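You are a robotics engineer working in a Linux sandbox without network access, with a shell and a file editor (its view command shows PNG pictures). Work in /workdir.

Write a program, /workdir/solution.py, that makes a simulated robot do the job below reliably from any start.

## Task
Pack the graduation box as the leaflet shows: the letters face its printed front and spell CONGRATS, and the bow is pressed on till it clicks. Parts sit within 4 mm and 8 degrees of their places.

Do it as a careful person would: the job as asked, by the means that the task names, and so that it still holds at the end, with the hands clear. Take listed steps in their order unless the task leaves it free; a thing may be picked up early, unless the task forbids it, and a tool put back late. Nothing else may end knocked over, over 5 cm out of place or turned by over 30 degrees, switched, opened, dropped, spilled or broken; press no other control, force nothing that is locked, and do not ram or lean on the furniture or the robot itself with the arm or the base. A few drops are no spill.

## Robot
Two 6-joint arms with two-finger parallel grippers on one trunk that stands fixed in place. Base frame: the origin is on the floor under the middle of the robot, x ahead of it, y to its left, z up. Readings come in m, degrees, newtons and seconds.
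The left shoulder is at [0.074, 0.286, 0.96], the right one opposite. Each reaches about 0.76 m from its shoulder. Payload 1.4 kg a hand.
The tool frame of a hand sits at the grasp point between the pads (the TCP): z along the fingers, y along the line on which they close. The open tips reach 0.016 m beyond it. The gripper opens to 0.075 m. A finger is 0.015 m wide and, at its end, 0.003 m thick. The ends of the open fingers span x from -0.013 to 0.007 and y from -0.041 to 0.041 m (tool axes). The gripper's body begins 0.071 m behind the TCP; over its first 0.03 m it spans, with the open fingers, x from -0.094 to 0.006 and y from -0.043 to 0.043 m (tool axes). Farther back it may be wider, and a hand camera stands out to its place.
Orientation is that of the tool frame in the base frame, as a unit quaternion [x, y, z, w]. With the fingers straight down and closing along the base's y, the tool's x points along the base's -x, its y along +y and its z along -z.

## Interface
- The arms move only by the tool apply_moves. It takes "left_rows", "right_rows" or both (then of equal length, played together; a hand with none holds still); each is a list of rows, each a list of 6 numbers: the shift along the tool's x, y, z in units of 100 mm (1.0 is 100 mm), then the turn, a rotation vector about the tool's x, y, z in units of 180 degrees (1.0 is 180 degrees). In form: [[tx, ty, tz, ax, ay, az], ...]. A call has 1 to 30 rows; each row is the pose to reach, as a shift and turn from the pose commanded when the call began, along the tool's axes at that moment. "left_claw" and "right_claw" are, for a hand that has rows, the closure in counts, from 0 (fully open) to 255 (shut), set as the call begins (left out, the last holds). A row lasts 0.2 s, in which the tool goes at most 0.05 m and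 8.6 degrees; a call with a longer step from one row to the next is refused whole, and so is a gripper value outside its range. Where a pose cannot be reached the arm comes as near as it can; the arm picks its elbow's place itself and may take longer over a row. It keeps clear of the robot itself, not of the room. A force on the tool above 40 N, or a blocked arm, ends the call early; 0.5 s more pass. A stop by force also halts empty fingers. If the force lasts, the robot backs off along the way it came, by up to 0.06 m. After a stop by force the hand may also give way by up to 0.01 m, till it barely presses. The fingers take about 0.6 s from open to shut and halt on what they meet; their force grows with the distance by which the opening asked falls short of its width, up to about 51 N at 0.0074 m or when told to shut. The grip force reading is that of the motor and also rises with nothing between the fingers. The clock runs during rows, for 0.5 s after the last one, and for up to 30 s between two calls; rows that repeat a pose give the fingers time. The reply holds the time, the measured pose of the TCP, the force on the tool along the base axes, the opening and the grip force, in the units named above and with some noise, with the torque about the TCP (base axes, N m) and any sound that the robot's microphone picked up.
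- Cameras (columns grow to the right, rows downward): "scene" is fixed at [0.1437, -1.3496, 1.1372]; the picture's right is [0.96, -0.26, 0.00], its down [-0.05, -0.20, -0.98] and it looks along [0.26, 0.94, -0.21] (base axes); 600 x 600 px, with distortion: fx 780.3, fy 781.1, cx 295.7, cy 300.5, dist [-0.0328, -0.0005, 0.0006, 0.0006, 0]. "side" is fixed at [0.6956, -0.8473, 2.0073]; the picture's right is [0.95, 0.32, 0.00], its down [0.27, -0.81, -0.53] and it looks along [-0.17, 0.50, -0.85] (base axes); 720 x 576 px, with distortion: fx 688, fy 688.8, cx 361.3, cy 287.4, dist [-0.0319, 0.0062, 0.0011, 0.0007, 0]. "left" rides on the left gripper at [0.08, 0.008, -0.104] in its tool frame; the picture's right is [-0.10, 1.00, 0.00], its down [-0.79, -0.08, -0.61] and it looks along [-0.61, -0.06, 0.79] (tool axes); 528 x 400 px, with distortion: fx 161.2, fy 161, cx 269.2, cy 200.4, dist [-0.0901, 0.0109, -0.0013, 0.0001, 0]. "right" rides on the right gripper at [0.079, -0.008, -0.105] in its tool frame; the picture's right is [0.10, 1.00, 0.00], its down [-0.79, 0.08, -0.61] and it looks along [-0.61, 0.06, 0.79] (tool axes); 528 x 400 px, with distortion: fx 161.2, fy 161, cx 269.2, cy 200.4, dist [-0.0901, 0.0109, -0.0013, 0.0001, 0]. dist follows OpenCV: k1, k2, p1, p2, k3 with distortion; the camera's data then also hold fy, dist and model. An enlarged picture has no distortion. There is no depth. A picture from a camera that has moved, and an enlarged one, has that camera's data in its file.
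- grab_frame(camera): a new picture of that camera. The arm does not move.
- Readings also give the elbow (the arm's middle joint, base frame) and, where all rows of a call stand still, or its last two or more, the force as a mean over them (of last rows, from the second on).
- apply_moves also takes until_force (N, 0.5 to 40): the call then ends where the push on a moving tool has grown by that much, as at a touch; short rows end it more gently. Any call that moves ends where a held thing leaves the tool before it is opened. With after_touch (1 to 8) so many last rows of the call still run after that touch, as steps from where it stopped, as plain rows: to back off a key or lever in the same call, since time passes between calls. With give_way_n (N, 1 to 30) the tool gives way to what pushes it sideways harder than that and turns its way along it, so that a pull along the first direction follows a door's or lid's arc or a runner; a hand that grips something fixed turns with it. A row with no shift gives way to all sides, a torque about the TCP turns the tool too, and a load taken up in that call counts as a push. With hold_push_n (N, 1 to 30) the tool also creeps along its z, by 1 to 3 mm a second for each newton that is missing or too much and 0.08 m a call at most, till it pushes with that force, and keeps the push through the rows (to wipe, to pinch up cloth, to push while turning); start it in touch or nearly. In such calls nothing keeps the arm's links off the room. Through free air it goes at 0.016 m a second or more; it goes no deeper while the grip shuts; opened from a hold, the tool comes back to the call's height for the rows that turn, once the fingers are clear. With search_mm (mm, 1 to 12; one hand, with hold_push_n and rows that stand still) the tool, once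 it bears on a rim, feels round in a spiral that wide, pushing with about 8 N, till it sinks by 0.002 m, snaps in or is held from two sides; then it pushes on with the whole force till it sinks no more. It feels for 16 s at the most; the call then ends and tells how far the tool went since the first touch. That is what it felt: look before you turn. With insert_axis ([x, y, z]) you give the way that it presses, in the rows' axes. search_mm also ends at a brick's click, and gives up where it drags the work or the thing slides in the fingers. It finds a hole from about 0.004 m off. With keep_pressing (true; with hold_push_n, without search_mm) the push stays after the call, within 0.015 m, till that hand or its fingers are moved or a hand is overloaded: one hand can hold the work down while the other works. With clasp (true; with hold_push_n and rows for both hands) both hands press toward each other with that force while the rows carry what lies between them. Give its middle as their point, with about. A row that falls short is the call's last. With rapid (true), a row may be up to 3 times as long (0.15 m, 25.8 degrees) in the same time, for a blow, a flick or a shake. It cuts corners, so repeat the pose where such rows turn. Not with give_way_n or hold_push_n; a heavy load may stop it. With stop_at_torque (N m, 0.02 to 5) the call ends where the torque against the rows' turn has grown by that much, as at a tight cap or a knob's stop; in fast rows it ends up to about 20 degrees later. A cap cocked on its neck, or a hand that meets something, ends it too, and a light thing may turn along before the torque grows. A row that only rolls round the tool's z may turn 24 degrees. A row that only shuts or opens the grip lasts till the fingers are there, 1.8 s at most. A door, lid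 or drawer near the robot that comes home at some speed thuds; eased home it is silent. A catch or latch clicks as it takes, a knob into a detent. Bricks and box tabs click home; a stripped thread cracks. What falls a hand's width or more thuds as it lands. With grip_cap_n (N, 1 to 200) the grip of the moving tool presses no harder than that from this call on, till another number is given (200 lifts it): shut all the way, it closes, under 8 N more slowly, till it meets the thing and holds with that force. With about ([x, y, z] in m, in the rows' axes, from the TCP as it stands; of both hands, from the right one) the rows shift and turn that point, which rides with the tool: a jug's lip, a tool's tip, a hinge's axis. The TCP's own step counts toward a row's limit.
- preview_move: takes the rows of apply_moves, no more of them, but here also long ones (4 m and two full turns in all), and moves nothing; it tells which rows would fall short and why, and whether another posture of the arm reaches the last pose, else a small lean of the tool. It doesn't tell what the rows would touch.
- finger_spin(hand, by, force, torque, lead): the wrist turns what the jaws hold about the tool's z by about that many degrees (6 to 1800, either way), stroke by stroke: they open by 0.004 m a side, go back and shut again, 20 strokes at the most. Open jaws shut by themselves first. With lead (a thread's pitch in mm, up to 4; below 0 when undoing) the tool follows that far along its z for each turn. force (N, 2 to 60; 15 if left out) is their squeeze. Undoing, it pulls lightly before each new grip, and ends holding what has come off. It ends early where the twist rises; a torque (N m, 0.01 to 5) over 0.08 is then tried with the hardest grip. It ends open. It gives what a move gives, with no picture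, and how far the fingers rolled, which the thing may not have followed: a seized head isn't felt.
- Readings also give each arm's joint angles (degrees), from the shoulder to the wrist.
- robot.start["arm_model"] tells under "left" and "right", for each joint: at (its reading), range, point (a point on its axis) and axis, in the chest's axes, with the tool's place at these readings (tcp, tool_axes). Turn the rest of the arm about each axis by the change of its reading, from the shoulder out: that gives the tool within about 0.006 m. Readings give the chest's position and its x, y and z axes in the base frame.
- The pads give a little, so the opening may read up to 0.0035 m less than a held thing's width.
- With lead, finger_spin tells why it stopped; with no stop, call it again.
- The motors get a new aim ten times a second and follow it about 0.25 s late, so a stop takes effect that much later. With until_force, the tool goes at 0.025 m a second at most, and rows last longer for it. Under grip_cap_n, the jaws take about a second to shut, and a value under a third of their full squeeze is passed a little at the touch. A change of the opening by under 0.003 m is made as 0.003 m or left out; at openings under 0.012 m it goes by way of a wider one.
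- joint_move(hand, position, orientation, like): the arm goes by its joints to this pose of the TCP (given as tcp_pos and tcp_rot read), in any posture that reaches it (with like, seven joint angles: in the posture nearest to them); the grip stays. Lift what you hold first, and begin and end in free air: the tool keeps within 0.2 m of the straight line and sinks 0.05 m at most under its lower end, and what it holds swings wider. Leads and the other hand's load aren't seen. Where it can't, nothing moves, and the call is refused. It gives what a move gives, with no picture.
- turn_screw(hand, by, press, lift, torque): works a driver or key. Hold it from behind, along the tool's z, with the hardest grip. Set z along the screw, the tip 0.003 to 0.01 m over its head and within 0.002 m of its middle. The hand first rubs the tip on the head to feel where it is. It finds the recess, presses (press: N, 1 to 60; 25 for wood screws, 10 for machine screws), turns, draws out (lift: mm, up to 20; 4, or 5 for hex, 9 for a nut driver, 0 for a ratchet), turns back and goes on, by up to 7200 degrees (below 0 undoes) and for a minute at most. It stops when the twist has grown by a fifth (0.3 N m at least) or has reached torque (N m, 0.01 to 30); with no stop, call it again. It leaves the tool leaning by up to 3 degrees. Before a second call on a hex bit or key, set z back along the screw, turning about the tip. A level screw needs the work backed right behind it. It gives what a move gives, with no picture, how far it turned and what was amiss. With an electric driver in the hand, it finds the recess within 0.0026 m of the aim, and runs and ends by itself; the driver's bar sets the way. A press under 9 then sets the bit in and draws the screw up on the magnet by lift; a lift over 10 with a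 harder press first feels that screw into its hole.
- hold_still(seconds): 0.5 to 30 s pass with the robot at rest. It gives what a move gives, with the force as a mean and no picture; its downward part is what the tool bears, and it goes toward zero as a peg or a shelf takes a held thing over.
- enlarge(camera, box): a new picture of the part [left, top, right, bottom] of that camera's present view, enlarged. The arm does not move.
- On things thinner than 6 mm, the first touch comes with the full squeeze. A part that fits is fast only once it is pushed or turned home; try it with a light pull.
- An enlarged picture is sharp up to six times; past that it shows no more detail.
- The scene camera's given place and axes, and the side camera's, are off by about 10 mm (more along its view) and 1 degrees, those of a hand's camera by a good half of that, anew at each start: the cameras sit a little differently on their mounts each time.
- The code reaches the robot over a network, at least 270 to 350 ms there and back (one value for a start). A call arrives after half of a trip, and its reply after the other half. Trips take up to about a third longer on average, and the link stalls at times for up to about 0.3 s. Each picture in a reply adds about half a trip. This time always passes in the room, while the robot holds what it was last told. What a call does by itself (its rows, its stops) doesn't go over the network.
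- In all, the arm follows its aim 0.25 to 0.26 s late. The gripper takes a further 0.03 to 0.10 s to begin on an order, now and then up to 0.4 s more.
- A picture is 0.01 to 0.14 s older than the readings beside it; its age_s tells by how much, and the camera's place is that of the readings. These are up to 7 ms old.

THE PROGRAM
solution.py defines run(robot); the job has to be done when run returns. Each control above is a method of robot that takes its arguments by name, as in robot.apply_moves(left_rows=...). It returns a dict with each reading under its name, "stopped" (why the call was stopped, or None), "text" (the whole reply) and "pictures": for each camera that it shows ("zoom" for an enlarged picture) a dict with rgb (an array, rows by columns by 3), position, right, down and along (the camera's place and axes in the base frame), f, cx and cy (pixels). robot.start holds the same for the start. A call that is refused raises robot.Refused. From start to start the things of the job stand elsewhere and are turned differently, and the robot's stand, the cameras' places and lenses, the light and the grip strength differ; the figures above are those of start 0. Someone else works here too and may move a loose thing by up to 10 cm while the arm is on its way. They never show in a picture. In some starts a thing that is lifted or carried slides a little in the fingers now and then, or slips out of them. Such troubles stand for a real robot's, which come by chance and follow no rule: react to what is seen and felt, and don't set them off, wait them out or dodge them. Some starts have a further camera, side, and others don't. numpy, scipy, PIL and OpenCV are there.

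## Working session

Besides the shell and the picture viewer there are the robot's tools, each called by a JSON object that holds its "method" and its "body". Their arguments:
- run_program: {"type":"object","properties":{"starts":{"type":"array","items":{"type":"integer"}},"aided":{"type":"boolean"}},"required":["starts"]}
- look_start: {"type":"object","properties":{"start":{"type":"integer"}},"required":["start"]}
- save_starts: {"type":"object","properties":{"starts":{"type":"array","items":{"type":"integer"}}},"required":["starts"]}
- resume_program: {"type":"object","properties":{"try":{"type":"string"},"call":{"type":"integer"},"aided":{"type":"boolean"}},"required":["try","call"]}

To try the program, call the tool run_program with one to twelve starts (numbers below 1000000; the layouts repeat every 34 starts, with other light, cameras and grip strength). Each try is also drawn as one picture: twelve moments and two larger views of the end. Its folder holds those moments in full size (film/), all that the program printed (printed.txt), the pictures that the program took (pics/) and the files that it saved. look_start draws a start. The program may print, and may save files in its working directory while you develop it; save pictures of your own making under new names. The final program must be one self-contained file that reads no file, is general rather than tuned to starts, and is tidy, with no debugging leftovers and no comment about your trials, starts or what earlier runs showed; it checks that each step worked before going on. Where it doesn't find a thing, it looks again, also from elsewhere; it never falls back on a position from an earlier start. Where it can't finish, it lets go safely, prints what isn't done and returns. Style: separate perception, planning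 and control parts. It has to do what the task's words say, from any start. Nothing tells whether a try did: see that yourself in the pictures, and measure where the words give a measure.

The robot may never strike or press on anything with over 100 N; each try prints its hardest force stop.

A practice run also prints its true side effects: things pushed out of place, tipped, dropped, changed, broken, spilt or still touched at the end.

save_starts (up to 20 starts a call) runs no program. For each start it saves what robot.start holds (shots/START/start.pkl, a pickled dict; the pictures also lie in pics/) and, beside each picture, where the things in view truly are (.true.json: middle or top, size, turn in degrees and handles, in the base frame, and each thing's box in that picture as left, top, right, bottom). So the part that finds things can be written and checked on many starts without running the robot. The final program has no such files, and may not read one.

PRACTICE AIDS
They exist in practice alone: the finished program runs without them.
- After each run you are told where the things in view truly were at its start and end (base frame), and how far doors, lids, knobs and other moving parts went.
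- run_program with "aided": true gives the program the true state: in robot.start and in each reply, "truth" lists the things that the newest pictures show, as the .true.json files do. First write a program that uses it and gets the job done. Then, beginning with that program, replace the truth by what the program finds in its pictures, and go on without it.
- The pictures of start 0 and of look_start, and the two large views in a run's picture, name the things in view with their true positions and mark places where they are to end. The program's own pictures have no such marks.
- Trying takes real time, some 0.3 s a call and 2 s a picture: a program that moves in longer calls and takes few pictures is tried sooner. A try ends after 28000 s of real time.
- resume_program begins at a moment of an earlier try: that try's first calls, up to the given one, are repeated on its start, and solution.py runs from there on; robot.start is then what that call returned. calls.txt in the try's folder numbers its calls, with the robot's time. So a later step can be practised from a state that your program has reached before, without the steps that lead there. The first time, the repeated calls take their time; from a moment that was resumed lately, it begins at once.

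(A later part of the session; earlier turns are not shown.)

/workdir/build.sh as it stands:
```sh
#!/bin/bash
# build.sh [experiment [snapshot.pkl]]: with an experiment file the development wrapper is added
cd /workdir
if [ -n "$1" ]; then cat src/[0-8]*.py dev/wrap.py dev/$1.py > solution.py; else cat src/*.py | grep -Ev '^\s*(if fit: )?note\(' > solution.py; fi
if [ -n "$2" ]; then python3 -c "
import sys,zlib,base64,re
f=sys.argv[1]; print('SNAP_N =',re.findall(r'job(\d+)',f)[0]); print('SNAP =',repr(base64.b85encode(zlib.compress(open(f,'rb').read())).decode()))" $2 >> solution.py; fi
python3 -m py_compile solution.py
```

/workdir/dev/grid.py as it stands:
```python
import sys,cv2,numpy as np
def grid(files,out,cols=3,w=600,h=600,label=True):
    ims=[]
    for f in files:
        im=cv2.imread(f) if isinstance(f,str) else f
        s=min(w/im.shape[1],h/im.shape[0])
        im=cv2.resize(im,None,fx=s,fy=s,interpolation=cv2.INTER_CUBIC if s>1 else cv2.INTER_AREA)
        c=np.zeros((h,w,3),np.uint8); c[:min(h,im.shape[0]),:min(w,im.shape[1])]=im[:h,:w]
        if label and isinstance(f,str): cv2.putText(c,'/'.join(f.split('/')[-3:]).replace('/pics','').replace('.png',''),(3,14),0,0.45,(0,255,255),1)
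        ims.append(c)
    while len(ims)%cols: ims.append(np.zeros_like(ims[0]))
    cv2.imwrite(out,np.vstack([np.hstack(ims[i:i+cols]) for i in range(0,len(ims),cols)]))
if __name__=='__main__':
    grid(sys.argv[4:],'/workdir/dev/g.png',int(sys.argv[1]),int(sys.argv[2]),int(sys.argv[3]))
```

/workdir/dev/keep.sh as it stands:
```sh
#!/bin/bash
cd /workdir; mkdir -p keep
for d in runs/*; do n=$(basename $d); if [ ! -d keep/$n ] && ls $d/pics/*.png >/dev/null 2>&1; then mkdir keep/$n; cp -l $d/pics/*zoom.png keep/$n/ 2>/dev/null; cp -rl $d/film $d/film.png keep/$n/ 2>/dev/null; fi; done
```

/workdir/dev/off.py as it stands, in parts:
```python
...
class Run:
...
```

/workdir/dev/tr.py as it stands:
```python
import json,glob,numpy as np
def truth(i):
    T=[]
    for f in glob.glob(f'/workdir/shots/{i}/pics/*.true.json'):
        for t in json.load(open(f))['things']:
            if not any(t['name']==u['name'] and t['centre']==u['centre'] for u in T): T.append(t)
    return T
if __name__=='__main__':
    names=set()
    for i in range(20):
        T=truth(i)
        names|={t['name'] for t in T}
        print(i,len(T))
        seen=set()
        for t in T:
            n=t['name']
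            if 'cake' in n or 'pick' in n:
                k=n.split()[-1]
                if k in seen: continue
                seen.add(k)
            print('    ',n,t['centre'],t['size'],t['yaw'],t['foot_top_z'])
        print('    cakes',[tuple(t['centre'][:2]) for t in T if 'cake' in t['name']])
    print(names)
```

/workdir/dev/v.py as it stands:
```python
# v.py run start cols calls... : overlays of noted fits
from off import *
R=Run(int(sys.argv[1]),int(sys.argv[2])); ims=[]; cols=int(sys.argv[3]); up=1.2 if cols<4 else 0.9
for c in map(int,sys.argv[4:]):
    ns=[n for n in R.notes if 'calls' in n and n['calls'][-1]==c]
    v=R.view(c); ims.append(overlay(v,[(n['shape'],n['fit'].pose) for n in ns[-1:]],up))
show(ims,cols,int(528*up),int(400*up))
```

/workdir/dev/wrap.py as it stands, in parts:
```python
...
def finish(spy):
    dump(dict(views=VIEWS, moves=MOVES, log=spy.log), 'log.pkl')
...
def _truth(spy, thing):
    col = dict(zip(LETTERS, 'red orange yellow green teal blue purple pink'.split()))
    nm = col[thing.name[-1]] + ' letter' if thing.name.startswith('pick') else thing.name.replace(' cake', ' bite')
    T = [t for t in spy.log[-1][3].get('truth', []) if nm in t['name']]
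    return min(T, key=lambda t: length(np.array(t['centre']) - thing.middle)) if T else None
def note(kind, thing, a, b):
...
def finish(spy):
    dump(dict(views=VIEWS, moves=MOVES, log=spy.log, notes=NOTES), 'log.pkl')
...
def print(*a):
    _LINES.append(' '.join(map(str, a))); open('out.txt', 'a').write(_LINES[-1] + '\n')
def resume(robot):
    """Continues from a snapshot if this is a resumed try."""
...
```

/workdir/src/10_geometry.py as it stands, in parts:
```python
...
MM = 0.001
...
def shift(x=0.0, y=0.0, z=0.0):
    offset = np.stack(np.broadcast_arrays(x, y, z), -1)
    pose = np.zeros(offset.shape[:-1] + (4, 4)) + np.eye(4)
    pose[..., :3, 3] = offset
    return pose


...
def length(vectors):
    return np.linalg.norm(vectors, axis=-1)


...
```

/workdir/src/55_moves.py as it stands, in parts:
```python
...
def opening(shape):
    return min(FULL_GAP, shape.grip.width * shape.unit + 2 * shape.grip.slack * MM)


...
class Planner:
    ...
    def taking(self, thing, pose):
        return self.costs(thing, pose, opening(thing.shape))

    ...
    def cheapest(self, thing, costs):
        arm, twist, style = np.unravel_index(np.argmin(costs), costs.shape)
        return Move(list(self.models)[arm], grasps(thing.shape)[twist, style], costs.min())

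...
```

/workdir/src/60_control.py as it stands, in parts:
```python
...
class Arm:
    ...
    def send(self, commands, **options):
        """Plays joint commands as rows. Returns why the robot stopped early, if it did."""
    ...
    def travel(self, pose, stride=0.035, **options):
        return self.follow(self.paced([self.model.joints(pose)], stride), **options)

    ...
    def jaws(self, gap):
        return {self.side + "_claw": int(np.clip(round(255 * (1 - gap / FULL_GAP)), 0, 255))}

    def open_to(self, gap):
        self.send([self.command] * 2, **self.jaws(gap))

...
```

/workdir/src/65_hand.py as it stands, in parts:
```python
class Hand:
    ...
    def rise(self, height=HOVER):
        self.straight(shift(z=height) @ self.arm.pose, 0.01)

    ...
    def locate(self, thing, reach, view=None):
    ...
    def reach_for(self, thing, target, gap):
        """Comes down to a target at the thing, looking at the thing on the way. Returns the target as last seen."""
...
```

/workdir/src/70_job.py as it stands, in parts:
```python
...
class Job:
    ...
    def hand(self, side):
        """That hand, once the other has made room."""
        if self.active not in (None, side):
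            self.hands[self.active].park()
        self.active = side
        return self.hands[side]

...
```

{"method": "run_program", "body": {"starts": [0,1,3,4], "aided": true}}

```text
start 0: the program ran to its end; ended at 1324 s after 718 calls; force stops 0; side effects: none; picture: runs/038_start0/film.png
truly, at the start (base frame, m): graduation gift box middle [0.523, -0.017, 0.749], turned -85.0 degrees; card insert middle [0.718, -0.397, 0.754], turned 85.0 degrees; chocolate bite cake middle [0.323, 0.253, 0.757], turned 151.0 degrees; lemon bite cake middle [0.353, 0.413, 0.757], turned -170.0 degrees; red velvet bite cake middle [0.346, 0.071, 0.757], turned 27.0 degrees; lemon bite cake middle [0.671, 0.026, 0.757], turned -50.0 degrees; lemon bite cake middle [0.667, 0.211, 0.757], turned -75.0 degrees; red velvet bite cake middle [0.466, 0.184, 0.757], turned 36.0 degrees; lemon bite cake middle [0.391, -0.103, 0.757], turned 171.0 degrees; chocolate bite cake middle [0.386, 0.16, 0.757], turned 86.0 degrees; red letter pick middle [0.439, -0.376, 0.768], turned -81.0 degrees; orange letter pick middle [0.5, -0.418, 0.768], turned -81.0 degrees; yellow letter pick middle [0.423, -0.274, 0.768], turned -81.0 degrees; green letter pick middle [0.484, -0.316, 0.768], turned -81.0 degrees; teal letter pick middle [0.447, -0.427, 0.768], turned -81.0 degrees; blue letter pick middle [0.475, -0.266, 0.768], turned -81.0 degrees
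truly, at the end (base frame, m): graduation gift box middle [0.523, -0.017, 0.749], turned -85.0 degrees; card insert middle [0.523, -0.017, 0.758], turned 95.0 degrees; chocolate bite cake middle [0.497, -0.11, 0.761], turned 147.0 degrees; lemon bite cake middle [0.482, 0.071, 0.761], turned 129.0 degrees; red velvet bite cake middle [0.559, -0.044, 0.761], turned -16.0 degrees; lemon bite cake middle [0.492, -0.05, 0.761], turned -2.0 degrees; lemon bite cake middle [0.565, -0.106, 0.761], turned -121.0 degrees; red velvet bite cake middle [0.487, 0.012, 0.761], turned 29.0 degrees; lemon bite cake middle [0.554, 0.017, 0.761], turned 178.0 degrees; chocolate bite cake middle [0.55, 0.076, 0.761], turned 85.0 degrees; red letter pick middle [0.549, 0.077, 0.787], turned -84.0 degrees; orange letter pick middle [0.553, 0.018, 0.787], turned -85.0 degrees; yellow letter pick middle [0.558, -0.045, 0.787], turned -85.0 degrees; green letter pick middle [0.565, -0.105, 0.787], turned -85.0 degrees; teal letter pick middle [0.482, 0.073, 0.787], turned -84.0 degrees; blue letter pick middle [0.486, 0.012, 0.787], turned -85.0 degrees
[712] ['heard: snap'];

start 1: the program ran to its end; ended at 177 s after 84 calls; force stops 0; side effects: none; picture: runs/038_start1/film.png
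truly, at the start (base frame, m): graduation gift box middle [0.504, 0.026, 0.749], turned -91.0 degrees; card insert middle [0.62, -0.343, 0.754], turned 89.0 degrees; chocolate bite cake middle [0.414, 0.3, 0.756], turned 139.0 degrees; lemon bite cake middle [0.31, 0.128, 0.756], turned 105.0 degrees; red velvet bite cake middle [0.638, 0.05, 0.756], turned -74.0 degrees; lemon bite cake middle [0.523, 0.227, 0.756], turned -130.0 degrees; lemon bite cake middle [0.41, 0.559, 0.756], turned -138.0 degrees; red velvet bite cake middle [0.481, 0.482, 0.756], turned -82.0 degrees; lemon bite cake middle [0.489, 0.403, 0.756], turned -3.0 degrees; chocolate bite cake middle [0.325, 0.206, 0.756], turned 102.0 degrees; red letter pick middle [0.448, -0.302, 0.768], turned -92.0 degrees; orange letter pick middle [0.499, -0.354, 0.768], turned -92.0 degrees; yellow letter pick middle [0.451, -0.201, 0.768], turned -92.0 degrees; green letter pick middle [0.502, -0.253, 0.768], turned -92.0 degrees; teal letter pick middle [0.447, -0.352, 0.768], turned -92.0 degrees; blue letter pick middle [0.503, -0.202, 0.768], turned -92.0 degrees
truly, at the end (base frame, m): graduation gift box middle [0.504, 0.026, 0.749], turned -91.0 degrees; card insert middle [0.62, -0.343, 0.754], turned 89.0 degrees; chocolate bite cake middle [0.414, 0.3, 0.756], turned 139.0 degrees; lemon bite cake middle [0.31, 0.128, 0.756], turned 105.0 degrees; red velvet bite cake middle [0.638, 0.05, 0.756], turned -74.0 degrees; lemon bite cake middle [0.523, 0.227, 0.756], turned -130.0 degrees; lemon bite cake middle [0.41, 0.559, 0.756], turned -138.0 degrees; red velvet bite cake middle [0.481, 0.482, 0.756], turned -82.0 degrees; lemon bite cake middle [0.489, 0.403, 0.756], turned -3.0 degrees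; chocolate bite cake middle [0.325, 0.206, 0.756], turned 102.0 degrees; red letter pick middle [0.448, -0.302, 0.768], turned -92.0 degrees; orange letter pick middle [0.499, -0.354, 0.768], turned -92.0 degrees; yellow letter pick middle [0.451, -0.201, 0.768], turned -92.0 degrees; green letter pick middle [0.502, -0.253, 0.768], turned -92.0 degrees; teal letter pick middle [0.447, -0.352, 0.768], turned -92.0 degrees; blue letter pick middle [0.503, -0.202, 0.768], turned -92.0 degrees
TROUBLE the leaflet was not found

start 3: the program ran to its end; ended at 909 s after 524 calls; force stops 0; side effects: grad cake broken; picture: runs/038_start3/film.png
truly, at the start (base frame, m): graduation gift box middle [0.538, -0.024, 0.742], turned -86.0 degrees; card insert middle [0.673, -0.426, 0.747], turned -149.0 degrees; chocolate bite cake middle [0.688, 0.021, 0.75], turned -100.0 degrees; lemon bite cake middle [0.378, 0.496, 0.75], turned -88.0 degrees; red velvet bite cake middle [0.362, 0.048, 0.75], turned 63.0 degrees; lemon bite cake middle [0.683, 0.132, 0.75], turned 96.0 degrees; lemon bite cake middle [0.418, 0.285, 0.75], turned -112.0 degrees; red velvet bite cake middle [0.431, 0.378, 0.75], turned 80.0 degrees; lemon bite cake middle [0.449, 0.163, 0.75], turned 138.0 degrees; chocolate bite cake middle [0.556, 0.197, 0.75], turned 13.0 degrees; red letter pick middle [0.384, -0.328, 0.761], turned -92.0 degrees; orange letter pick middle [0.433, -0.378, 0.761], turned -92.0 degrees; yellow letter pick middle [0.389, -0.231, 0.761], turned -92.0 degrees; green letter pick middle [0.437, -0.281, 0.761], turned -92.0 degrees; teal letter pick middle [0.382, -0.376, 0.761], turned -92.0 degrees; blue letter pick middle [0.438, -0.232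, 0.761], turned -92.0 degrees
truly, at the end (base frame, m): graduation gift box middle [0.539, -0.029, 0.742], turned -87.0 degrees; card insert middle [0.538, -0.029, 0.751], turned -87.0 degrees; chocolate bite cake middle [0.688, 0.021, 0.75], turned -100.0 degrees; lemon bite cake middle [0.502, 0.056, 0.753], turned -153.0 degrees; red velvet bite cake middle [0.571, -0.056, 0.753], turned 12.0 degrees; lemon bite cake middle [0.683, 0.132, 0.75], turned 96.0 degrees; lemon bite cake middle [0.574, -0.114, 0.753], turned -150.0 degrees; red velvet bite cake middle [0.506, -0.002, 0.753], turned 26.0 degrees; lemon bite cake middle [0.568, 0.002, 0.753], turned 121.0 degrees; chocolate bite cake middle [0.565, 0.06, 0.753], turned -21.0 degrees; red letter pick middle [0.384, -0.328, 0.761], turned -92.0 degrees; orange letter pick middle [0.433, -0.378, 0.761], turned -92.0 degrees; yellow letter pick middle [0.389, -0.231, 0.761], turned -92.0 degrees; green letter pick middle [0.437, -0.281, 0.761], turned -92.0 degrees; teal letter pick middle [0.382, -0.376, 0.761], turned -92.0 degrees; blue letter pick middle [0.438, -0.232, 0.761], turned -92.0 degrees
TROUBLE a step kept failing

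start 4: the program ran to its end; ended at 208 s after 97 calls; force stops 0; side effects: none; picture: runs/038_start4/film.png
truly, at the start (base frame, m): graduation gift box middle [0.499, -0.105, 0.747], turned -97.0 degrees; card insert middle [0.615, -0.511, 0.752], turned 60.0 degrees; chocolate bite cake middle [0.381, -0.01, 0.754], turned 136.0 degrees; lemon bite cake middle [0.604, 0.076, 0.754], turned -151.0 degrees; red velvet bite cake middle [0.63, -0.075, 0.754], turned 56.0 degrees; lemon bite cake middle [0.468, 0.123, 0.754], turned -46.0 degrees; lemon bite cake middle [0.425, 0.206, 0.754], turned -71.0 degrees; red velvet bite cake middle [0.379, 0.083, 0.754], turned -178.0 degrees; lemon bite cake middle [0.415, 0.281, 0.754], turned 154.0 degrees; chocolate bite cake middle [0.478, 0.383, 0.754], turned -43.0 degrees; red letter pick middle [0.313, -0.36, 0.766], turned -101.0 degrees; orange letter pick middle [0.354, -0.419, 0.766], turned -101.0 degrees; yellow letter pick middle [0.332, -0.263, 0.766], turned -101.0 degrees; green letter pick middle [0.373, -0.322, 0.766], turned -101.0 degrees; teal letter pick middle [0.303, -0.409, 0.766], turned -101.0 degrees; blue letter pick middle [0.382, -0.273, 0.766], turned -101.0 degrees
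truly, at the end (base frame, m): graduation gift box middle [0.499, -0.105, 0.747], turned -97.0 degrees; card insert middle [0.535, -0.461, 0.752], turned 62.0 degrees; chocolate bite cake middle [0.381, -0.01, 0.754], turned 136.0 degrees; lemon bite cake middle [0.604, 0.076, 0.754], turned -151.0 degrees; red velvet bite cake middle [0.63, -0.075, 0.754], turned 56.0 degrees; lemon bite cake middle [0.468, 0.123, 0.754], turned -46.0 degrees; lemon bite cake middle [0.425, 0.206, 0.754], turned -71.0 degrees; red velvet bite cake middle [0.379, 0.083, 0.754], turned -178.0 degrees; lemon bite cake middle [0.415, 0.281, 0.754], turned 154.0 degrees; chocolate bite cake middle [0.478, 0.383, 0.754], turned -43.0 degrees; red letter pick middle [0.313, -0.36, 0.766], turned -101.0 degrees; orange letter pick middle [0.354, -0.419, 0.766], turned -101.0 degrees; yellow letter pick middle [0.332, -0.263, 0.766], turned -101.0 degrees; green letter pick middle [0.373, -0.322, 0.766], turned -101.0 degrees; teal letter pick middle [0.303, -0.409, 0.766], turned -101.0 degrees; blue letter pick middle [0.382, -0.273, 0.766], turned -101.0 degrees
[96] stopped in row 9 (right hand): the held thing left the tool; the commanded pose is now the; TROUBLE the insert is not where it was
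```

```bash
cd /workdir/dev && python3 chk.py 38
```

```text
start0 calls 718 moves 22 fails [] True s 0.996 ins 0.1/0 cake 2.3/0 pick 1.8/1
start1 calls 84 moves 0 fails [] False s 0.978 ins 386.8/0 cake 446.5/0 pick 470.0/1 BAD card i 386.8/0/0,flavour,chocol 192.2/0/0
start3 calls 524 moves 15 fails ['106', '191', '324', '349', '374', '404', '429', '459', '489', '524'] False s 0.946 ins 1.0/0 cake 137.2/0 pick 449.5/4 BAD flavour,chocol 120.2/0/0,flavour
start4 calls 97 moves 0 fails [] False s 0.960 ins 357.8/21 cake 396.0/0 pick 433.2/4 BAD card i 357.8/21/0,flavour,chocol 96.8/0/0
```

```bash
cd /workdir/runs && cat 038_start4/out.txt | cut -c1-135; echo; grep -E "stand|==" 038_start0/out.txt | cut -c1-100 | paste - - ; echo; sed -n '1,22p' 038_start3/out.txt | cut -c1-135; grep -E "==|result" 038_start3/out.txt | paste - -
```

```text
== insert right tilt 36 cost 2.5
[86] locate  insert     sup 0.95 n 398 d   2.9  -0.9   1.7 |  -0.4  -0.4   0.6 | truth   0.8  -1.8   1.9 yaw -89.4
[88] locate  insert     sup 0.91 n 406 d  -1.5  -0.2  -1.7 |  -0.4  -0.4   0.1 | truth  -0.6  -2.0   0.2 yaw -89.3
[90] down    insert     err  -3.2  -0.5  -1.8 |   0.0   0.5  -0.3 gap 46.6 grip 0.1 F  -0.9  -0.3   2.1 J3 68
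[92] locate  insert     sup 0.81 n 324 d  -1.1   0.4  -0.4 |  -0.3  -0.3  -0.3 | truth  -1.7  -1.7  -0.2 yaw -89.6
[93] gripped insert     err  -1.9  -0.5  -1.5 |  -0.1   0.5   0.1 gap 26.4 grip 16.3 F  -1.7   0.6   1.2 J3 68
  [96] STOPPED stopped in row 9 (right hand): the held thing left the tool; the commanded pose is now the measured one ['stopped in row

== insert right tilt 44 cost 10.2	== chocolate cake left tilt 24 cost 1.1
== lemon cake right tilt 32 cost 1.9	== red velvet cake right tilt 28 cost 1.9
== lemon cake left tilt 48 cost 4.2	== lemon cake left tilt 12 cost 0.4
== red velvet cake left tilt 20 cost 0.7	== lemon cake left tilt 48 cost 6.9
== chocolate cake left tilt 32 cost 2.9	== pick C right tilt 44 cost 4.2
== pick O right tilt 36 cost 2.8	== pick N right tilt 28 cost 1.8
== pick G right tilt 24 cost 1.3	== pick R right tilt 32 cost 2.6
== pick A right tilt 24 cost 1.4	== pick T right tilt 16 cost 0.9
== pick S right tilt 12 cost 0.4	[547] stand   pick C      -2.1   3.3 yaw -0.4 truth   0.7   0.5 tilt 3
[548] stand   pick O      -2.6   3.1 yaw 0.3 truth  -0.5   0.2 tilt 5	[549] stand   pick N      -0.8   1.6 yaw 0.5 truth   0.3  -1.2 tilt 5
[550] stand   pick G       1.1   1.4 yaw 0.8 truth   0.3   1.4 tilt 0	[551] stand   pick R      -3.5  -0.4 yaw -1.1 truth  -1.4  -2.3 tilt 5
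[552] stand   pick A      -3.0   0.1 yaw -0.5 truth  -1.4  -0.7 tilt 5	[553] stand   pick T      -1.6  -0.5 yaw 0.2 
[554] stand   pick S      -1.2  -0.9 yaw -0.3 	== pick C left tilt 28 cost 1.0
== pick O right tilt 40 cost 1.6	== pick R left tilt 16 cost 0.6
[611] stand   pick C       1.0   2.3 yaw 0.9 truth   0.7   0.5 tilt 4	[612] stand   pick O       0.1   1.5 yaw -0.8 truth  -1.6  -0.7 tilt 4
[613] stand   pick N       2.5   1.4 yaw -0.8 truth   0.3  -1.2 tilt 5	[614] stand   pick G       2.7   1.8 yaw 0.3 truth   0.3   1.4 tilt 0
[615] stand   pick R      -0.6   1.7 yaw 0.5 truth  -1.2   0.6 tilt 4	[616] stand   pick A      -0.6  -0.1 yaw 1.0 truth  -1.4  -0.7 tilt 5
[617] stand   pick T       0.1  -1.2 yaw 1.7 	[618] stand   pick S       0.5  -0.1 yaw -0.4 
== pick G right tilt 28 cost 0.7	== lid left tilt 32 cost 1.9
== bow right tilt 28 cost 1.3	

== insert right tilt 52 cost 6.0
[86] locate  insert     sup 0.95 n 200 d  -0.3  -3.7   1.8 |  -0.2  -0.1  -1.7 | truth  -0.3   0.3   5.5 yaw -89.7
[88] locate  insert     sup 0.88 n 382 d  -1.8   0.9  -1.4 |  -0.5  -0.3   0.1 | truth  -2.2   1.3   4.0 yaw -89.6
[90] down    insert     err  -1.1  -0.9  -2.1 |  -0.2   0.3   0.0 gap 45.8 grip 0.1 F   0.7  -0.1   0.9 J3 54
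[92] locate  insert     sup 0.83 n 263 d  -0.2  -0.1  -0.6 |  -0.5  -0.1  -0.3 | truth  -2.3   1.1   3.4 yaw -90.0
[93] gripped insert     err  -0.7  -0.6  -1.3 |  -0.2   0.3   0.4 gap 25.9 grip 14.4 F  -0.7   0.5  -0.1 J3 54
[97] hold    insert     sup 0.78 n 255 d  -0.5   0.2  -0.4 |   0.1   0.6  -0.0 | truth  -1.6   1.0   5.7 yaw 90.0
[97] miss    insert     max 3.9 z  44.3  48.2
[98] hover   insert     err  -2.5  -0.3  -1.7 |  -0.1   0.8   0.2 gap 25.9 grip 14.3 F  -0.1  -0.6   1.3 J3 119
[100] hold    insert     sup 0.83 n 253 d  -0.5   0.1  -0.3 |  -0.0   0.6  -0.2 | truth  -2.0   0.2   5.5 yaw -89.8
[100] miss    insert     max 2.5 z  -2.2  -0.2
[101] seated  insert     err   2.5   1.4   2.0 |   0.3  -0.4   0.3 gap 25.9 grip 14.2 F  -2.7   0.2   2.1 J3 119
[103] hold    insert     sup 0.85 n 255 d  -1.6   0.5  -0.2 |  -0.3   1.0  -1.4 | truth  -3.5  -0.4   5.5 yaw 89.1
[106] locate  insert     sup 0.89 n 366 d   1.1   0.2   2.1 |  -0.7  -0.3   1.7 | truth  -2.1  -0.1   5.7 yaw -89.3
[106] result  insert     485.4 -49.9  -1.4 yaw -33.5 False
== insert right tilt 28 cost 1.6
[109] locate  insert     sup 0.97 n 295 d   0.5  -0.5   0.0 |  -0.5  -0.2  -0.1 | truth  -1.6  -0.7   5.7 yaw -89.3
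[111] locate  insert     sup 0.80 n 373 d  -0.2  -0.7  -0.6 |  -0.5  -0.2  -0.2 | truth  -1.8  -1.3   5.1 yaw -89.5
[113] down    insert     err   0.0  -0.7  -0.2 |  -0.1   0.0  -0.1 gap 45.8 grip 0.1 F   0.5  -0.6   1.3 J3 89
[115] locate  insert     sup 0.89 n 375 d  -1.2   1.2   0.1 |  -0.6  -0.3   0.2 | truth  -3.0  -0.1   5.2 yaw -89.4
[116] gripped insert     err   1.6  -1.2  -0.3 |  -0.2  -0.1  -0.3 gap 25.9 grip 15.2 F  -0.5   0.7  -0.3 J3 89
[120] hold    insert     sup 0.86 n 376 d   0.1  -0.5  -0.5 |  -0.4  -0.7  -0.0 | truth  -3.2   1.0   3.2 yaw -89.2
== insert right tilt 52 cost 6.0	[106] result  insert     485.4 -49.9  -1.4 yaw -33.5 False
== insert right tilt 28 cost 1.6	[136] result  insert      -0.3   1.3   0.6 yaw -0.2 True
== chocolate cake left tilt 28 cost 1.6	[163] result  chocolate   -0.3   0.4  -0.1 yaw 45.3 True
== lemon cake right tilt 40 cost 2.6	[191] result  lemon cake   3.9   1.3   0.1 yaw 50.1 False
== lemon cake right tilt 36 cost 2.4	[216] result  lemon cake  -1.6   0.9   0.2 yaw 48.7 True
== red velvet cake right tilt 28 cost 2.0	[246] result  red velvet   0.9   0.4   0.5 yaw 30.6 True
== lemon cake left tilt 48 cost 5.5	[273] result  lemon cake   0.7   1.4   0.6 yaw -88.7 True
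== lemon cake left tilt 20 cost 0.8	[299] result  lemon cake   1.5   1.0  -0.5 yaw 45.4 True
== red velvet cake left tilt 24 cost 1.3	[324] result  red velvet   4.2   2.0  -4.7 yaw 45.7 False
== red velvet cake left tilt 24 cost 2.7	[349] result  red velvet   3.3   4.7  -4.4 yaw 46.0 False
== red velvet cake left tilt 24 cost 2.3	[374] result  red velvet   4.4   4.4  -4.5 yaw 46.1 False
== red velvet cake left tilt 24 cost 2.4	[404] result  red velvet   4.4   4.4  -4.5 yaw 45.2 False
== red velvet cake left tilt 24 cost 2.4	[429] result  red velvet   4.3   5.5  -4.4 yaw 46.0 False
== red velvet cake left tilt 28 cost 2.3	[459] result  red velvet   5.0   2.9  -4.3 yaw 44.8 False
== red velvet cake left tilt 24 cost 2.4	[489] result  red velvet   4.5   6.0  -4.8 yaw 46.7 False
== red velvet cake left tilt 28 cost 2.5	[524] result  red velvet   5.4   5.3  -4.1 yaw 45.8 False
```

```bash
cd /workdir/runs && awk '/^\[(30[0-9]|31[0-9]|32[0-9]|33[0-9]|34[0-9])\]/' 038_start3/out.txt | cut -c1-135; cd ../dev; python3 v.py 38 3 3 313 317 318 321 324 326
```

```text
[302] locate  red velvet sup 0.89 n 228 d   0.3   0.1   0.2 |   0.1  -0.1   0.6 | truth  -5.3   1.1   3.3 yaw -21.9
[304] locate  red velvet sup 0.83 n 214 d   0.2   0.3  -0.5 |   0.1   0.3  -0.1 | truth  -4.9   1.4   2.9 yaw -22.0
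[306] down    red velvet err  -0.4   0.3  -0.4 |   0.1  -0.0  -0.1 gap 60.5 grip 0.1 F   0.4  -0.1   2.0 J3 122
[308] locate  red velvet sup 0.71 n 198 d   0.2  -0.3  -0.4 |  -0.3   0.6  -0.7 | truth  -4.6   1.1   2.5 yaw 22.4
[309] gripped red velvet err  -0.2   1.2  -0.3 |   0.4  -0.0  -0.1 gap 36.5 grip 1.7 F   0.4  -0.3  -0.1 J3 122
[313] hold    red velvet sup 0.79 n 129 d  -0.5   1.1   0.4 |   1.3   0.6   1.2 | truth  -1.8   2.7   3.6 yaw -22.1
[314] locate  box        sup 0.93 n 214 d   0.5  -0.9   0.1 |   0.1   0.0  -0.0 | truth  -1.9   3.1   4.1 yaw -89.4
[314] miss    red velvet max 2.7 z  50.2  50.2
[315] hover   red velvet err  -1.6  -0.6  -2.6 |   0.1   0.3  -0.2 gap 36.5 grip 2.7 F  -0.8   0.7   1.1 J3 71
[317] hold    red velvet sup 0.74 n 127 d  -0.8   0.8   0.1 |   1.4   1.3   0.4 | truth  -1.7   2.3   2.6 yaw -22.2
[318] locate  box        sup 0.99 n 202 d  -0.1   0.4  -0.6 |   0.0   0.0   0.1 | truth  -2.0   3.5   3.5 yaw -89.3
[318] miss    red velvet max 1.9 z  -1.9  -1.9
[319] seated  red velvet err  -2.1  -1.0  -1.4 |  -0.2   0.6   0.1 gap 36.5 grip 2.3 F  -0.1   0.0   2.6 J3 73
[321] hold    red velvet sup 0.69 n 108 d  -1.6   2.2   1.6 |   3.4   2.4   1.0 | truth  -2.0   2.7   2.7 yaw -21.5
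[324] locate  red velvet sup 0.50 n 207 d   5.7  -6.0  -4.7 |  -0.1  -0.5   0.0 | truth   3.6  -2.7  -1.8 yaw -21.5
[324] result  red velvet   4.2   2.0  -4.7 yaw 45.7 False
[327] locate  red velvet sup 0.52 n 187 d  -0.3  -0.1  -3.6 |   0.0   0.0  -0.3 | truth   3.4  -2.9  -5.4 yaw -21.9
[329] locate  red velvet sup 0.47 n 218 d  -0.0   1.0   3.9 |  -0.2  -0.5   0.6 | truth   3.2  -1.8  -1.5 yaw -21.3
[331] down    red velvet err  -0.9   0.0   2.2 |  -0.1   0.3   0.2 gap 59.9 grip 0.1 F  -1.1   0.2   2.0 J3 68
[333] locate  red velvet sup 0.46 n 198 d   0.3  -0.1   0.8 |   0.1   0.1   1.2 | truth   3.7  -2.1  -0.7 yaw -20.1
[334] gripped red velvet err  -0.5   0.3   1.7 |  -0.0   0.1   0.2 gap 32.9 grip 3.6 F   0.2  -0.3   0.3 J3 68
[338] hold    red velvet sup 0.83 n 120 d  -4.7   5.4   3.8 |   0.9  -0.1  -0.8 | truth  -1.4   2.5   2.6 yaw -21.1
[339] locate  box        sup 0.94 n 218 d  -0.6  -0.0   0.5 |   0.0   0.0  -0.1 | truth  -1.5   2.4   4.0 yaw -89.4
[339] miss    red velvet max 7.8 z  50.1  50.1
[340] hover   red velvet err  -0.5  -0.1   0.1 |   0.0  -0.0   0.1 gap 32.8 grip 2.8 F   0.6  -0.7   0.2 J3 66
[342] hold    red velvet sup 0.68 n 117 d  -5.3   4.4   3.3 |   0.3   1.1  -2.2 | truth  -1.5   2.3   2.7 yaw 22.3
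[343] locate  box        sup 0.99 n 217 d  -0.2  -0.0  -0.6 |   0.1  -0.0  -0.1 | truth  -1.8   2.4   3.4 yaw -89.4
[343] miss    red velvet max 1.3 z   0.3   0.3
[344] seated  red velvet err  -0.5   1.4  -0.4 |  -0.4   0.2   0.1 gap 32.8 grip 2.4 F  -0.6  -0.2   1.4 J3 69
[346] hold    red velvet sup 0.68 n 117 d  -5.6   4.4   3.1 |   1.3   2.1  -1.8 | truth  -1.7   1.3   2.6 yaw -21.6
[349] locate  red velvet sup 0.50 n 215 d   4.9  -4.6  -4.4 |  -0.2  -0.4   0.2 | truth   2.5  -2.6  -1.5 yaw -21.5
[349] result  red velvet   3.3   4.7  -4.4 yaw 46.0 FalseTraceback (most recent call last):
  File "/workdir/dev/v.py", line 6, in <module>
    v=R.view(c); ims.append(overlay(v,[(n['shape'],n['fit'].pose) for n in ns[-1:]],up))
  File "/workdir/dev/off.py", line 16, in view
    v=copy.copy(s.views[call]); v.raw=cv2.imread(s.files[call])
                ~~~~~~~^^^^^^
KeyError: 326
```

View /workdir/dev/g.png

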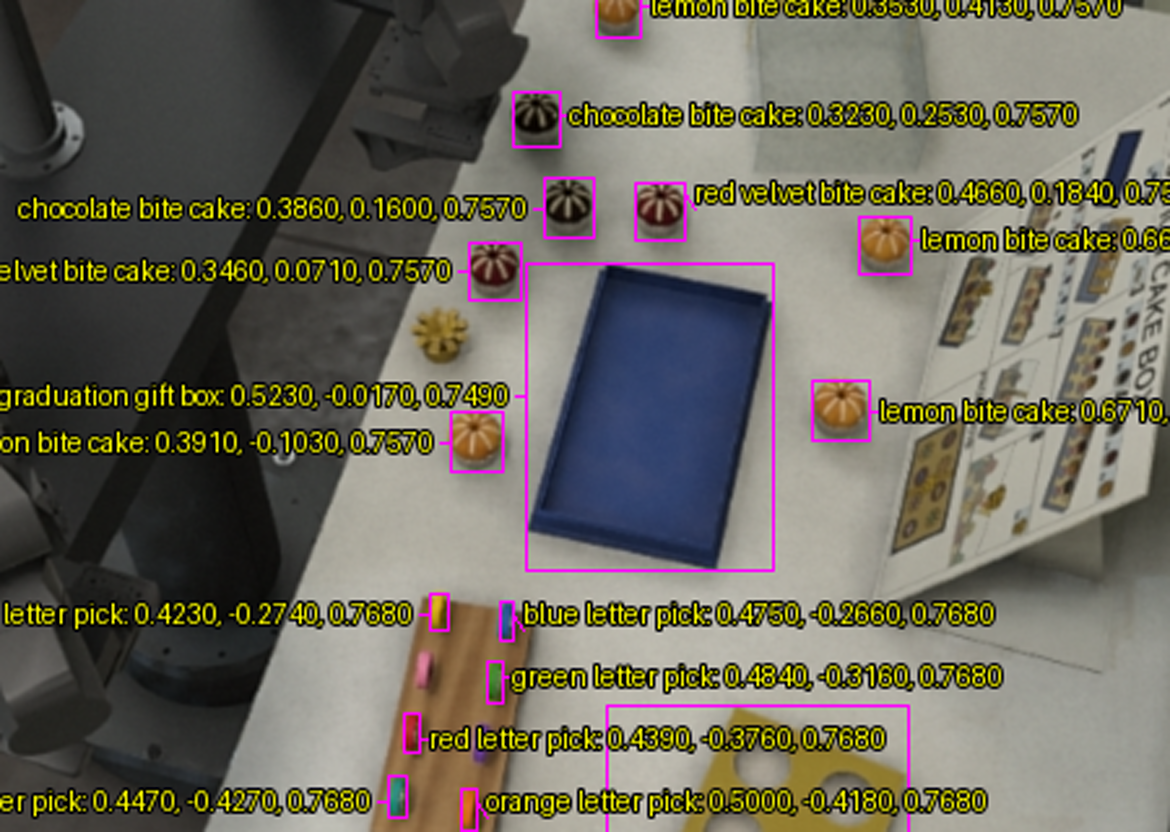

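```bash
cd /workdir/dev; python3 v.py 38 3 4 304 321 324 329
```

```text
(no output)
```

View /workdir/dev/g.png

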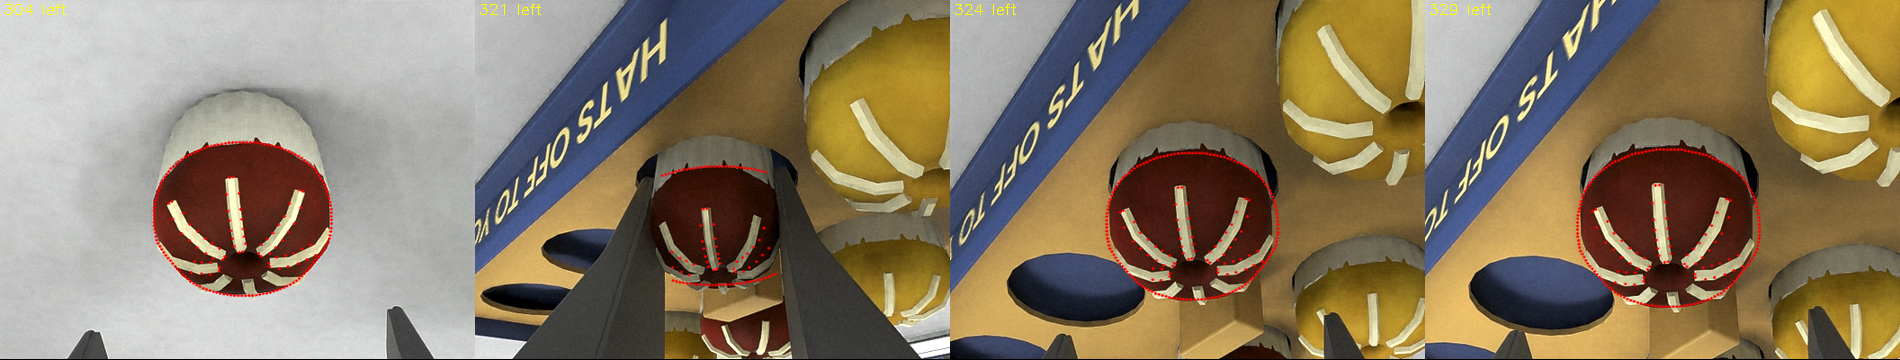

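```bash
cd /workdir/runs; for r in 038_start0 038_start3 032_start46 031_start12 031_start2; do echo $r; grep -E "gripped (choc|lemon|red v|bow)" $r/out.txt | sed -E 's/ +/ /g; s/gripped //; s/(cake|velvet) //; s/\| [-0-9. ]+gap/gap/; s/ F .*//' | tr '\n' ';'; echo; done; cd ../dev; python3 - <<'E'
from off import *
R=Run(38,3)
for e in R.log:
    if e[0] in range(306,324) and e[1]!='enlarge':
        t=[t for t in e[3]['truth'] if 'red v' in t['name']][0]
        print(e[0],'%.1f'%e[3]['clock'],{k:(len(v) if isinstance(v,list) else v) for k,v in e[2].items()},e[3]['left_finger_gap'],e[3]['left_gripper_force'],t['centre'],t['size'])
print([t['size'] for t in R.log[-1][3]['truth'] if 'cake' in t['name']])
E
```

```text
038_start0
[135] chocolate err 0.6 0.2 1.9 gap 38.0 grip 2.0;[162] lemon err -0.5 -0.0 -0.7 gap 38.7 grip 4.2;[187] red err -1.1 -0.6 -0.8 gap 38.2 grip 2.4;[214] lemon err 1.6 0.1 1.3 gap 37.3 grip 2.9;[240] lemon err 0.4 0.5 0.1 gap 37.6 grip 3.6;[265] red err 0.7 0.9 0.5 gap 38.7 grip 3.4;[290] lemon err 1.5 0.6 3.3 gap 38.6 grip 6.9;[315] chocolate err 0.2 1.8 0.5 gap 38.0 grip 3.4;[680] bow err -0.7 0.2 -0.5 gap 41.9 grip 2.0;
038_start3
[148] chocolate err -0.3 1.3 -0.3 gap 35.3 grip 3.5;[176] lemon err 1.2 -0.9 -2.0 gap 36.4 grip 9.1;[201] lemon err 0.5 0.5 0.2 gap 37.2 grip 9.9;[226] red err 1.9 0.5 1.1 gap 35.6 grip 4.8;[258] lemon err 3.3 1.6 0.6 gap 35.4 grip 3.2;[284] lemon err -1.6 -0.4 -0.3 gap 35.5 grip 3.2;[309] red err -0.2 1.2 -0.3 gap 36.5 grip 1.7;[334] red err -0.5 0.3 1.7 gap 32.9 grip 3.6;[359] red err 1.5 0.2 1.4 gap 31.6 grip 5.8;[384] red err 2.4 -1.2 1.7 gap 32.3 grip 3.7;[414] red err 0.9 -0.1 1.4 gap 31.0 grip 5.2;[439] red err -1.2 0.3 1.4 gap 32.8 grip 2.9;[469] red err 0.4 -0.0 1.6 gap 31.3 grip 4.7;[499] red err 0.3 1.0 1.6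 gap 31.2 grip 5.8;
032_start46
[141] chocolate err 0.4 -3.2 10.9 gap 38.0 grip 2.7;[208] lemon err 1.9 -0.3 1.8 gap 38.0 grip 2.1;[233] red err 0.0 0.4 0.1 gap 38.0 grip 2.9;[258] lemon err 1.0 -0.5 -0.0 gap 38.3 grip 3.1;[285] lemon err -1.5 -0.5 -3.2 gap 38.0 grip 3.1;[310] red err 0.2 1.0 -0.6 gap 38.6 grip 2.8;[335] lemon err -1.1 0.5 0.5 gap 38.6 grip 3.3;[364] chocolate err -1.3 -0.5 -1.9 gap 38.6 grip 3.7;
031_start12
[121] chocolate err 0.9 -0.2 0.4 gap 38.9 grip 3.8;[149] lemon err 2.4 0.4 1.2 gap 38.1 grip 2.8;[181] red err -0.5 0.9 1.4 gap 38.4 grip 3.2;[206] lemon err 0.9 2.0 0.3 gap 38.9 grip 5.2;[233] lemon err -0.4 -2.7 -0.7 gap 38.5 grip 2.9;[258] red err 0.8 0.7 0.4 gap 38.7 grip 4.0;[283] lemon err 0.4 4.7 -0.3 gap 38.7 grip 4.0;[317] chocolate err 2.3 0.8 1.9 gap 38.9 grip 4.0;
031_start2
[94] lemon err 3.9 -1.9 3.9 gap 34.3 grip 4.1;[186] chocolate err 0.9 0.5 1.2 gap 35.9 grip 2.7;[211] lemon err 2.2 -1.3 -0.5 gap 35.1 grip 2.4;[236] red err -0.2 -1.2 0.5 gap 35.9 grip 5.9;[261] lemon err -1.9 -1.3 -0.0 gap 37.1 grip 8.5;[286] lemon err 2.0 -0.5 -1.8 gap 35.5 grip 4.0;[316] red err -0.2 -1.3 -1.5 gap 36.3 grip 2.5;[341] lemon err -0.2 1.0 -0.6 gap 35.9 grip 2.3;[366] chocolate err -0.6 0.1 -1.0 gap 36.7 grip 2.6;
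306 580.4 {'left_rows': 5} 0.0605 0.1 [0.572, -0.056, 0.753] [0.043, 0.043, 0.037]
307 581.6 {'left_rows': 2} 0.0605 0.1 [0.572, -0.056, 0.753] [0.043, 0.043, 0.037]
309 584.7 {'grip_cap_n': 4, 'left_claw': 255, 'left_rows': 2} 0.0365 1.7 [0.572, -0.056, 0.753] [0.043, 0.043, 0.037]
310 587.1 {'left_rows': 8} 0.0365 2.5 [0.572, -0.056, 0.753] [0.043, 0.043, 0.037]
311 589.0 {'left_rows': 5} 0.0365 2.0 [0.572, -0.056, 0.753] [0.043, 0.043, 0.037]
312 594.0 {'left_rows': 21} 0.0365 2.5 [0.572, -0.056, 0.753] [0.043, 0.043, 0.037]
315 598.1 {'left_rows': 11} 0.0365 2.7 [0.572, -0.056, 0.753] [0.043, 0.043, 0.037]
316 599.4 {'left_rows': 2} 0.0365 2.3 [0.572, -0.056, 0.753] [0.043, 0.043, 0.037]
319 602.9 {'left_rows': 5} 0.0365 2.3 [0.572, -0.056, 0.753] [0.043, 0.043, 0.037]
320 604.6 {'left_rows': 2} 0.0298 4.3 [0.572, -0.056, 0.753] [0.043, 0.043, 0.037]
322 607.1 {'left_claw': 71, 'left_rows': 2} 0.0539 0.0 [0.571, -0.056, 0.753] [0.043, 0.043, 0.037]
323 609.5 {'left_rows': 8} 0.0539 0.0 [0.571, -0.056, 0.753] [0.043, 0.043, 0.037]
[[0.043, 0.043, 0.037], [0.043, 0.043, 0.037], [0.043, 0.043, 0.037], [0.043, 0.043, 0.037], [0.043, 0.043, 0.037], [0.043, 0.043, 0.037], [0.043, 0.043, 0.037], [0.043, 0.043, 0.037]]
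```

```bash
cd /workdir/dev; cat > t62.py <<'E'
from off import *
for a in sys.argv[1:]:
    R=Run(*map(int,a.split(':'))); cur=None; print(a)
    for e in R.log:
        if e[1]!='apply_moves': continue
        if e[2].get('grip_cap_n',99)<5: cur=[]; side='left' if 'left_rows' in e[2] else 'right'; c0=e[0]
        elif cur is not None and side+'_claw' in e[2]: print(c0,' '.join(cur)); cur=None
        if cur is not None: cur.append('%.1f/%.1f'%(e[3][side+'_finger_gap']*1000,e[3][side+'_gripper_force']))
E
python3 t62.py 38:3 38:0
```

```text
38:3
148 35.3/3.5 35.3/3.1 35.3/3.8 35.3/3.8 35.3/4.0 35.3/3.8 35.3/3.5 35.3/3.3
176 36.4/9.1 35.5/4.8 35.5/4.7 35.5/4.8 35.5/5.5 35.5/4.9 35.5/5.0 35.5/4.8
201 37.2/9.9 36.0/4.2 36.0/3.8 36.0/4.2 36.0/4.1 36.0/4.1 36.0/3.9 36.0/4.3
226 35.6/4.8 35.5/4.9 35.5/4.7 35.5/5.0 35.5/4.6 35.5/4.7 35.5/4.7 35.5/4.5 35.5/4.7 35.5/4.7 35.5/4.7
258 35.4/3.2 35.4/3.5 35.4/4.0 35.4/3.3 35.4/3.9 35.4/3.7 35.4/2.9 35.4/3.6
284 35.5/3.2 35.5/3.4 35.5/3.8 35.5/3.2 35.5/3.6 35.5/3.6 35.5/3.2 35.5/3.3
309 36.5/1.7 36.5/2.5 36.5/2.0 36.5/2.5 36.5/2.7 36.5/2.3 36.5/2.3 29.8/4.3
334 32.9/3.6 32.8/3.1 32.8/3.0 32.8/3.2 32.8/2.8 32.8/2.8 32.8/2.4 32.8/2.4
359 31.6/5.8 31.3/4.2 31.3/4.3 31.3/4.2 31.3/3.8 31.3/4.0 31.3/4.4 31.3/4.1
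384 32.3/3.7 32.2/2.6 32.2/3.3 32.2/3.0 32.2/3.0 32.2/2.9 32.2/3.1 32.2/3.7 32.2/2.8 32.2/3.3 32.2/3.6
414 31.0/5.2 31.0/5.2 31.0/4.9 31.0/4.5 31.0/5.4 31.0/4.7 31.0/4.4 31.0/4.7
439 32.8/2.9 32.8/2.9 32.8/3.1 32.8/2.3 32.8/2.6 32.8/2.8 32.8/2.6 32.8/2.9 32.8/2.5 32.8/2.7 32.8/3.0
469 31.3/4.7 31.2/3.8 31.2/3.9 31.2/3.7 31.2/4.2 31.2/3.8 31.2/4.3 31.2/4.0 31.2/4.5 31.2/3.8 31.2/4.4
499 31.2/5.8 31.0/4.8 31.0/4.5 31.0/4.8 31.0/4.6 31.0/4.6 31.0/4.4 31.0/4.2 31.0/4.8 31.0/4.5 31.0/4.8 31.0/4.8 31.0/4.8 31.0/4.5
38:0
135 38.0/2.0 34.3/6.1 34.3/6.2 34.1/4.8 34.1/5.0 34.1/4.9 34.1/5.4 34.1/4.7
162 38.7/4.2 38.4/2.4 38.4/2.7 38.4/3.2 38.4/3.0 38.4/2.3 38.4/3.0 38.4/2.9
187 38.2/2.4 35.0/4.9 35.0/5.2 35.0/5.5 35.0/5.3 35.0/5.3 35.0/5.0 35.0/5.2
214 37.3/2.9 37.3/2.9 37.3/3.2 37.3/2.9 37.3/2.9 37.3/3.2 37.3/2.9 37.3/2.5
240 37.6/3.6 37.4/2.8 37.4/3.5 37.4/3.3 37.4/3.2 37.4/2.9 37.4/3.3 37.4/3.3
265 38.7/3.4 38.4/3.1 38.5/2.7 36.5/4.5 36.5/4.3 36.5/4.0 36.5/4.3 36.5/4.1
290 38.6/6.9 37.8/3.1 37.8/2.9 37.8/3.3 37.8/3.0 37.8/3.2 37.7/3.7 37.8/3.1
315 38.0/3.4 38.0/3.6 38.0/3.5 38.0/2.9 38.0/4.0 38.0/3.2 38.0/3.0 38.0/3.4
680 41.9/2.0 38.2/3.0 38.2/2.7 38.2/2.4 47.1/6.8 47.5/6.3 47.5/6.4 47.5/6.5 47.5/5.6 47.5/5.6 47.5/6.0
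```

```bash
cd /workdir && cat > dev/x9.py <<'E'
def run(robot):
    import traceback
    try:
        spy, job = resume(robot); scene = job.scene
        h = job.hand('left'); a = h.arm
        cakes = sorted(scene.cakes, key=lambda c: length(c.middle - a.model.base))[:2]
        f = lambda: '%.1f/%.1f' % (a.gap / MM, a.reply['left_gripper_force'])
        for cake in cakes:
            costs = job.planner.taking(cake, cake.pose); costs[1] = np.inf
            move = job.planner.cheapest(cake, costs)
            t = h.reach_for(cake, cake.pose @ move.grasp, opening(cake.shape))
            for share in (0.94, 0.91, 0.88, 0.85, 0.82):
                w = share * 45 * cake.shape.unit; o = []; t0 = a.reply['clock']
                a.send([a.command] * 2, grip_cap_n=4, **a.jaws(w)); o.append(f()); t1 = a.reply['clock']
                a.travel(shift(z=0.015) @ t, 0.008); o.append(f()); z = _truth(spy, cake)['centre'][2]
                a.note(spy.hold_still(seconds=4)); o.append(f()); z2 = _truth(spy, cake)['centre'][2]
                a.travel(t, 0.008); o.append(f())
                a.open_to(opening(cake.shape))
                print(cake.name, share, '%.1f %.1fs' % (w / MM, t1 - t0), *o, z, z2)
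            h.rise(); h.locate(cake, 7 * MM)
    except Exception as e: print(traceback.format_exc()); _b.print('CRASH', repr(e)[:100])
    finally: finish(_b._SPY)
E
./build.sh x9 runs/038_start3/job84.pkl
```

```text
(no output)
```

{"method": "resume_program", "body": {"try": "038_start3", "call": 84, "aided": true}}

```text
start 3: the program ran to its end; ended at 338 s after 71 calls; force stops 0; side effects: none; picture: runs/039_start3/film.png
truly, at the start (base frame, m): graduation gift box middle [0.538, -0.024, 0.742], turned -86.0 degrees; card insert middle [0.673, -0.426, 0.747], turned -149.0 degrees; chocolate bite cake middle [0.688, 0.021, 0.75], turned -100.0 degrees; lemon bite cake middle [0.378, 0.496, 0.75], turned -88.0 degrees; red velvet bite cake middle [0.362, 0.048, 0.75], turned 63.0 degrees; lemon bite cake middle [0.683, 0.132, 0.75], turned 96.0 degrees; lemon bite cake middle [0.418, 0.285, 0.75], turned -112.0 degrees; red velvet bite cake middle [0.431, 0.378, 0.75], turned 80.0 degrees; lemon bite cake middle [0.449, 0.163, 0.75], turned 138.0 degrees; chocolate bite cake middle [0.556, 0.197, 0.75], turned 13.0 degrees; red letter pick middle [0.384, -0.328, 0.761], turned -92.0 degrees; orange letter pick middle [0.433, -0.378, 0.761], turned -92.0 degrees; yellow letter pick middle [0.389, -0.231, 0.761], turned -92.0 degrees; green letter pick middle [0.437, -0.281, 0.761], turned -92.0 degrees; teal letter pick middle [0.382, -0.376, 0.761], turned -92.0 degrees; blue letter pick middle [0.438, -0.232, 0.761], turned -92.0 degrees
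truly, at the end (base frame, m): graduation gift box middle [0.538, -0.024, 0.742], turned -86.0 degrees; card insert middle [0.673, -0.426, 0.747], turned -149.0 degrees; chocolate bite cake middle [0.688, 0.021, 0.75], turned -100.0 degrees; lemon bite cake middle [0.383, 0.499, 0.75], turned -88.0 degrees; red velvet bite cake middle [0.362, 0.048, 0.75], turned 63.0 degrees; lemon bite cake middle [0.683, 0.132, 0.75], turned 96.0 degrees; lemon bite cake middle [0.414, 0.286, 0.75], turned -111.0 degrees; red velvet bite cake middle [0.431, 0.378, 0.75], turned 80.0 degrees; lemon bite cake middle [0.449, 0.163, 0.75], turned 138.0 degrees; chocolate bite cake middle [0.556, 0.197, 0.75], turned 13.0 degrees; red letter pick middle [0.384, -0.328, 0.761], turned -92.0 degrees; orange letter pick middle [0.433, -0.378, 0.761], turned -92.0 degrees; yellow letter pick middle [0.389, -0.231, 0.761], turned -92.0 degrees; green letter pick middle [0.437, -0.281, 0.761], turned -92.0 degrees; teal letter pick middle [0.382, -0.376, 0.761], turned -92.0 degrees; blue letter pick middle [0.438, -0.232, 0.761], turned -92.0 degrees
[98] stopped in row 2 (left hand): the held thing left the tool; the commanded pose is now the ; [103] stopped in row 2 (left hand): the held thing left the tool; the commanded pose is now the ; [109] stopped in row 1 (left hand): the held thing left the tool; the commanded pose is now the ; [134] stopped in row 2 (left hand): the held thing left the tool; the commanded pose is now the ; [139] stopped in row 2 (left hand): the held thing left the tool; the commanded pose is now the ; [145] stopped in row 1 (left hand): the held thing left the tool; the commanded pose is now the ; [149] stopped in row 2 (left hand): the held thing left the tool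; the commanded pose is now the ;
```

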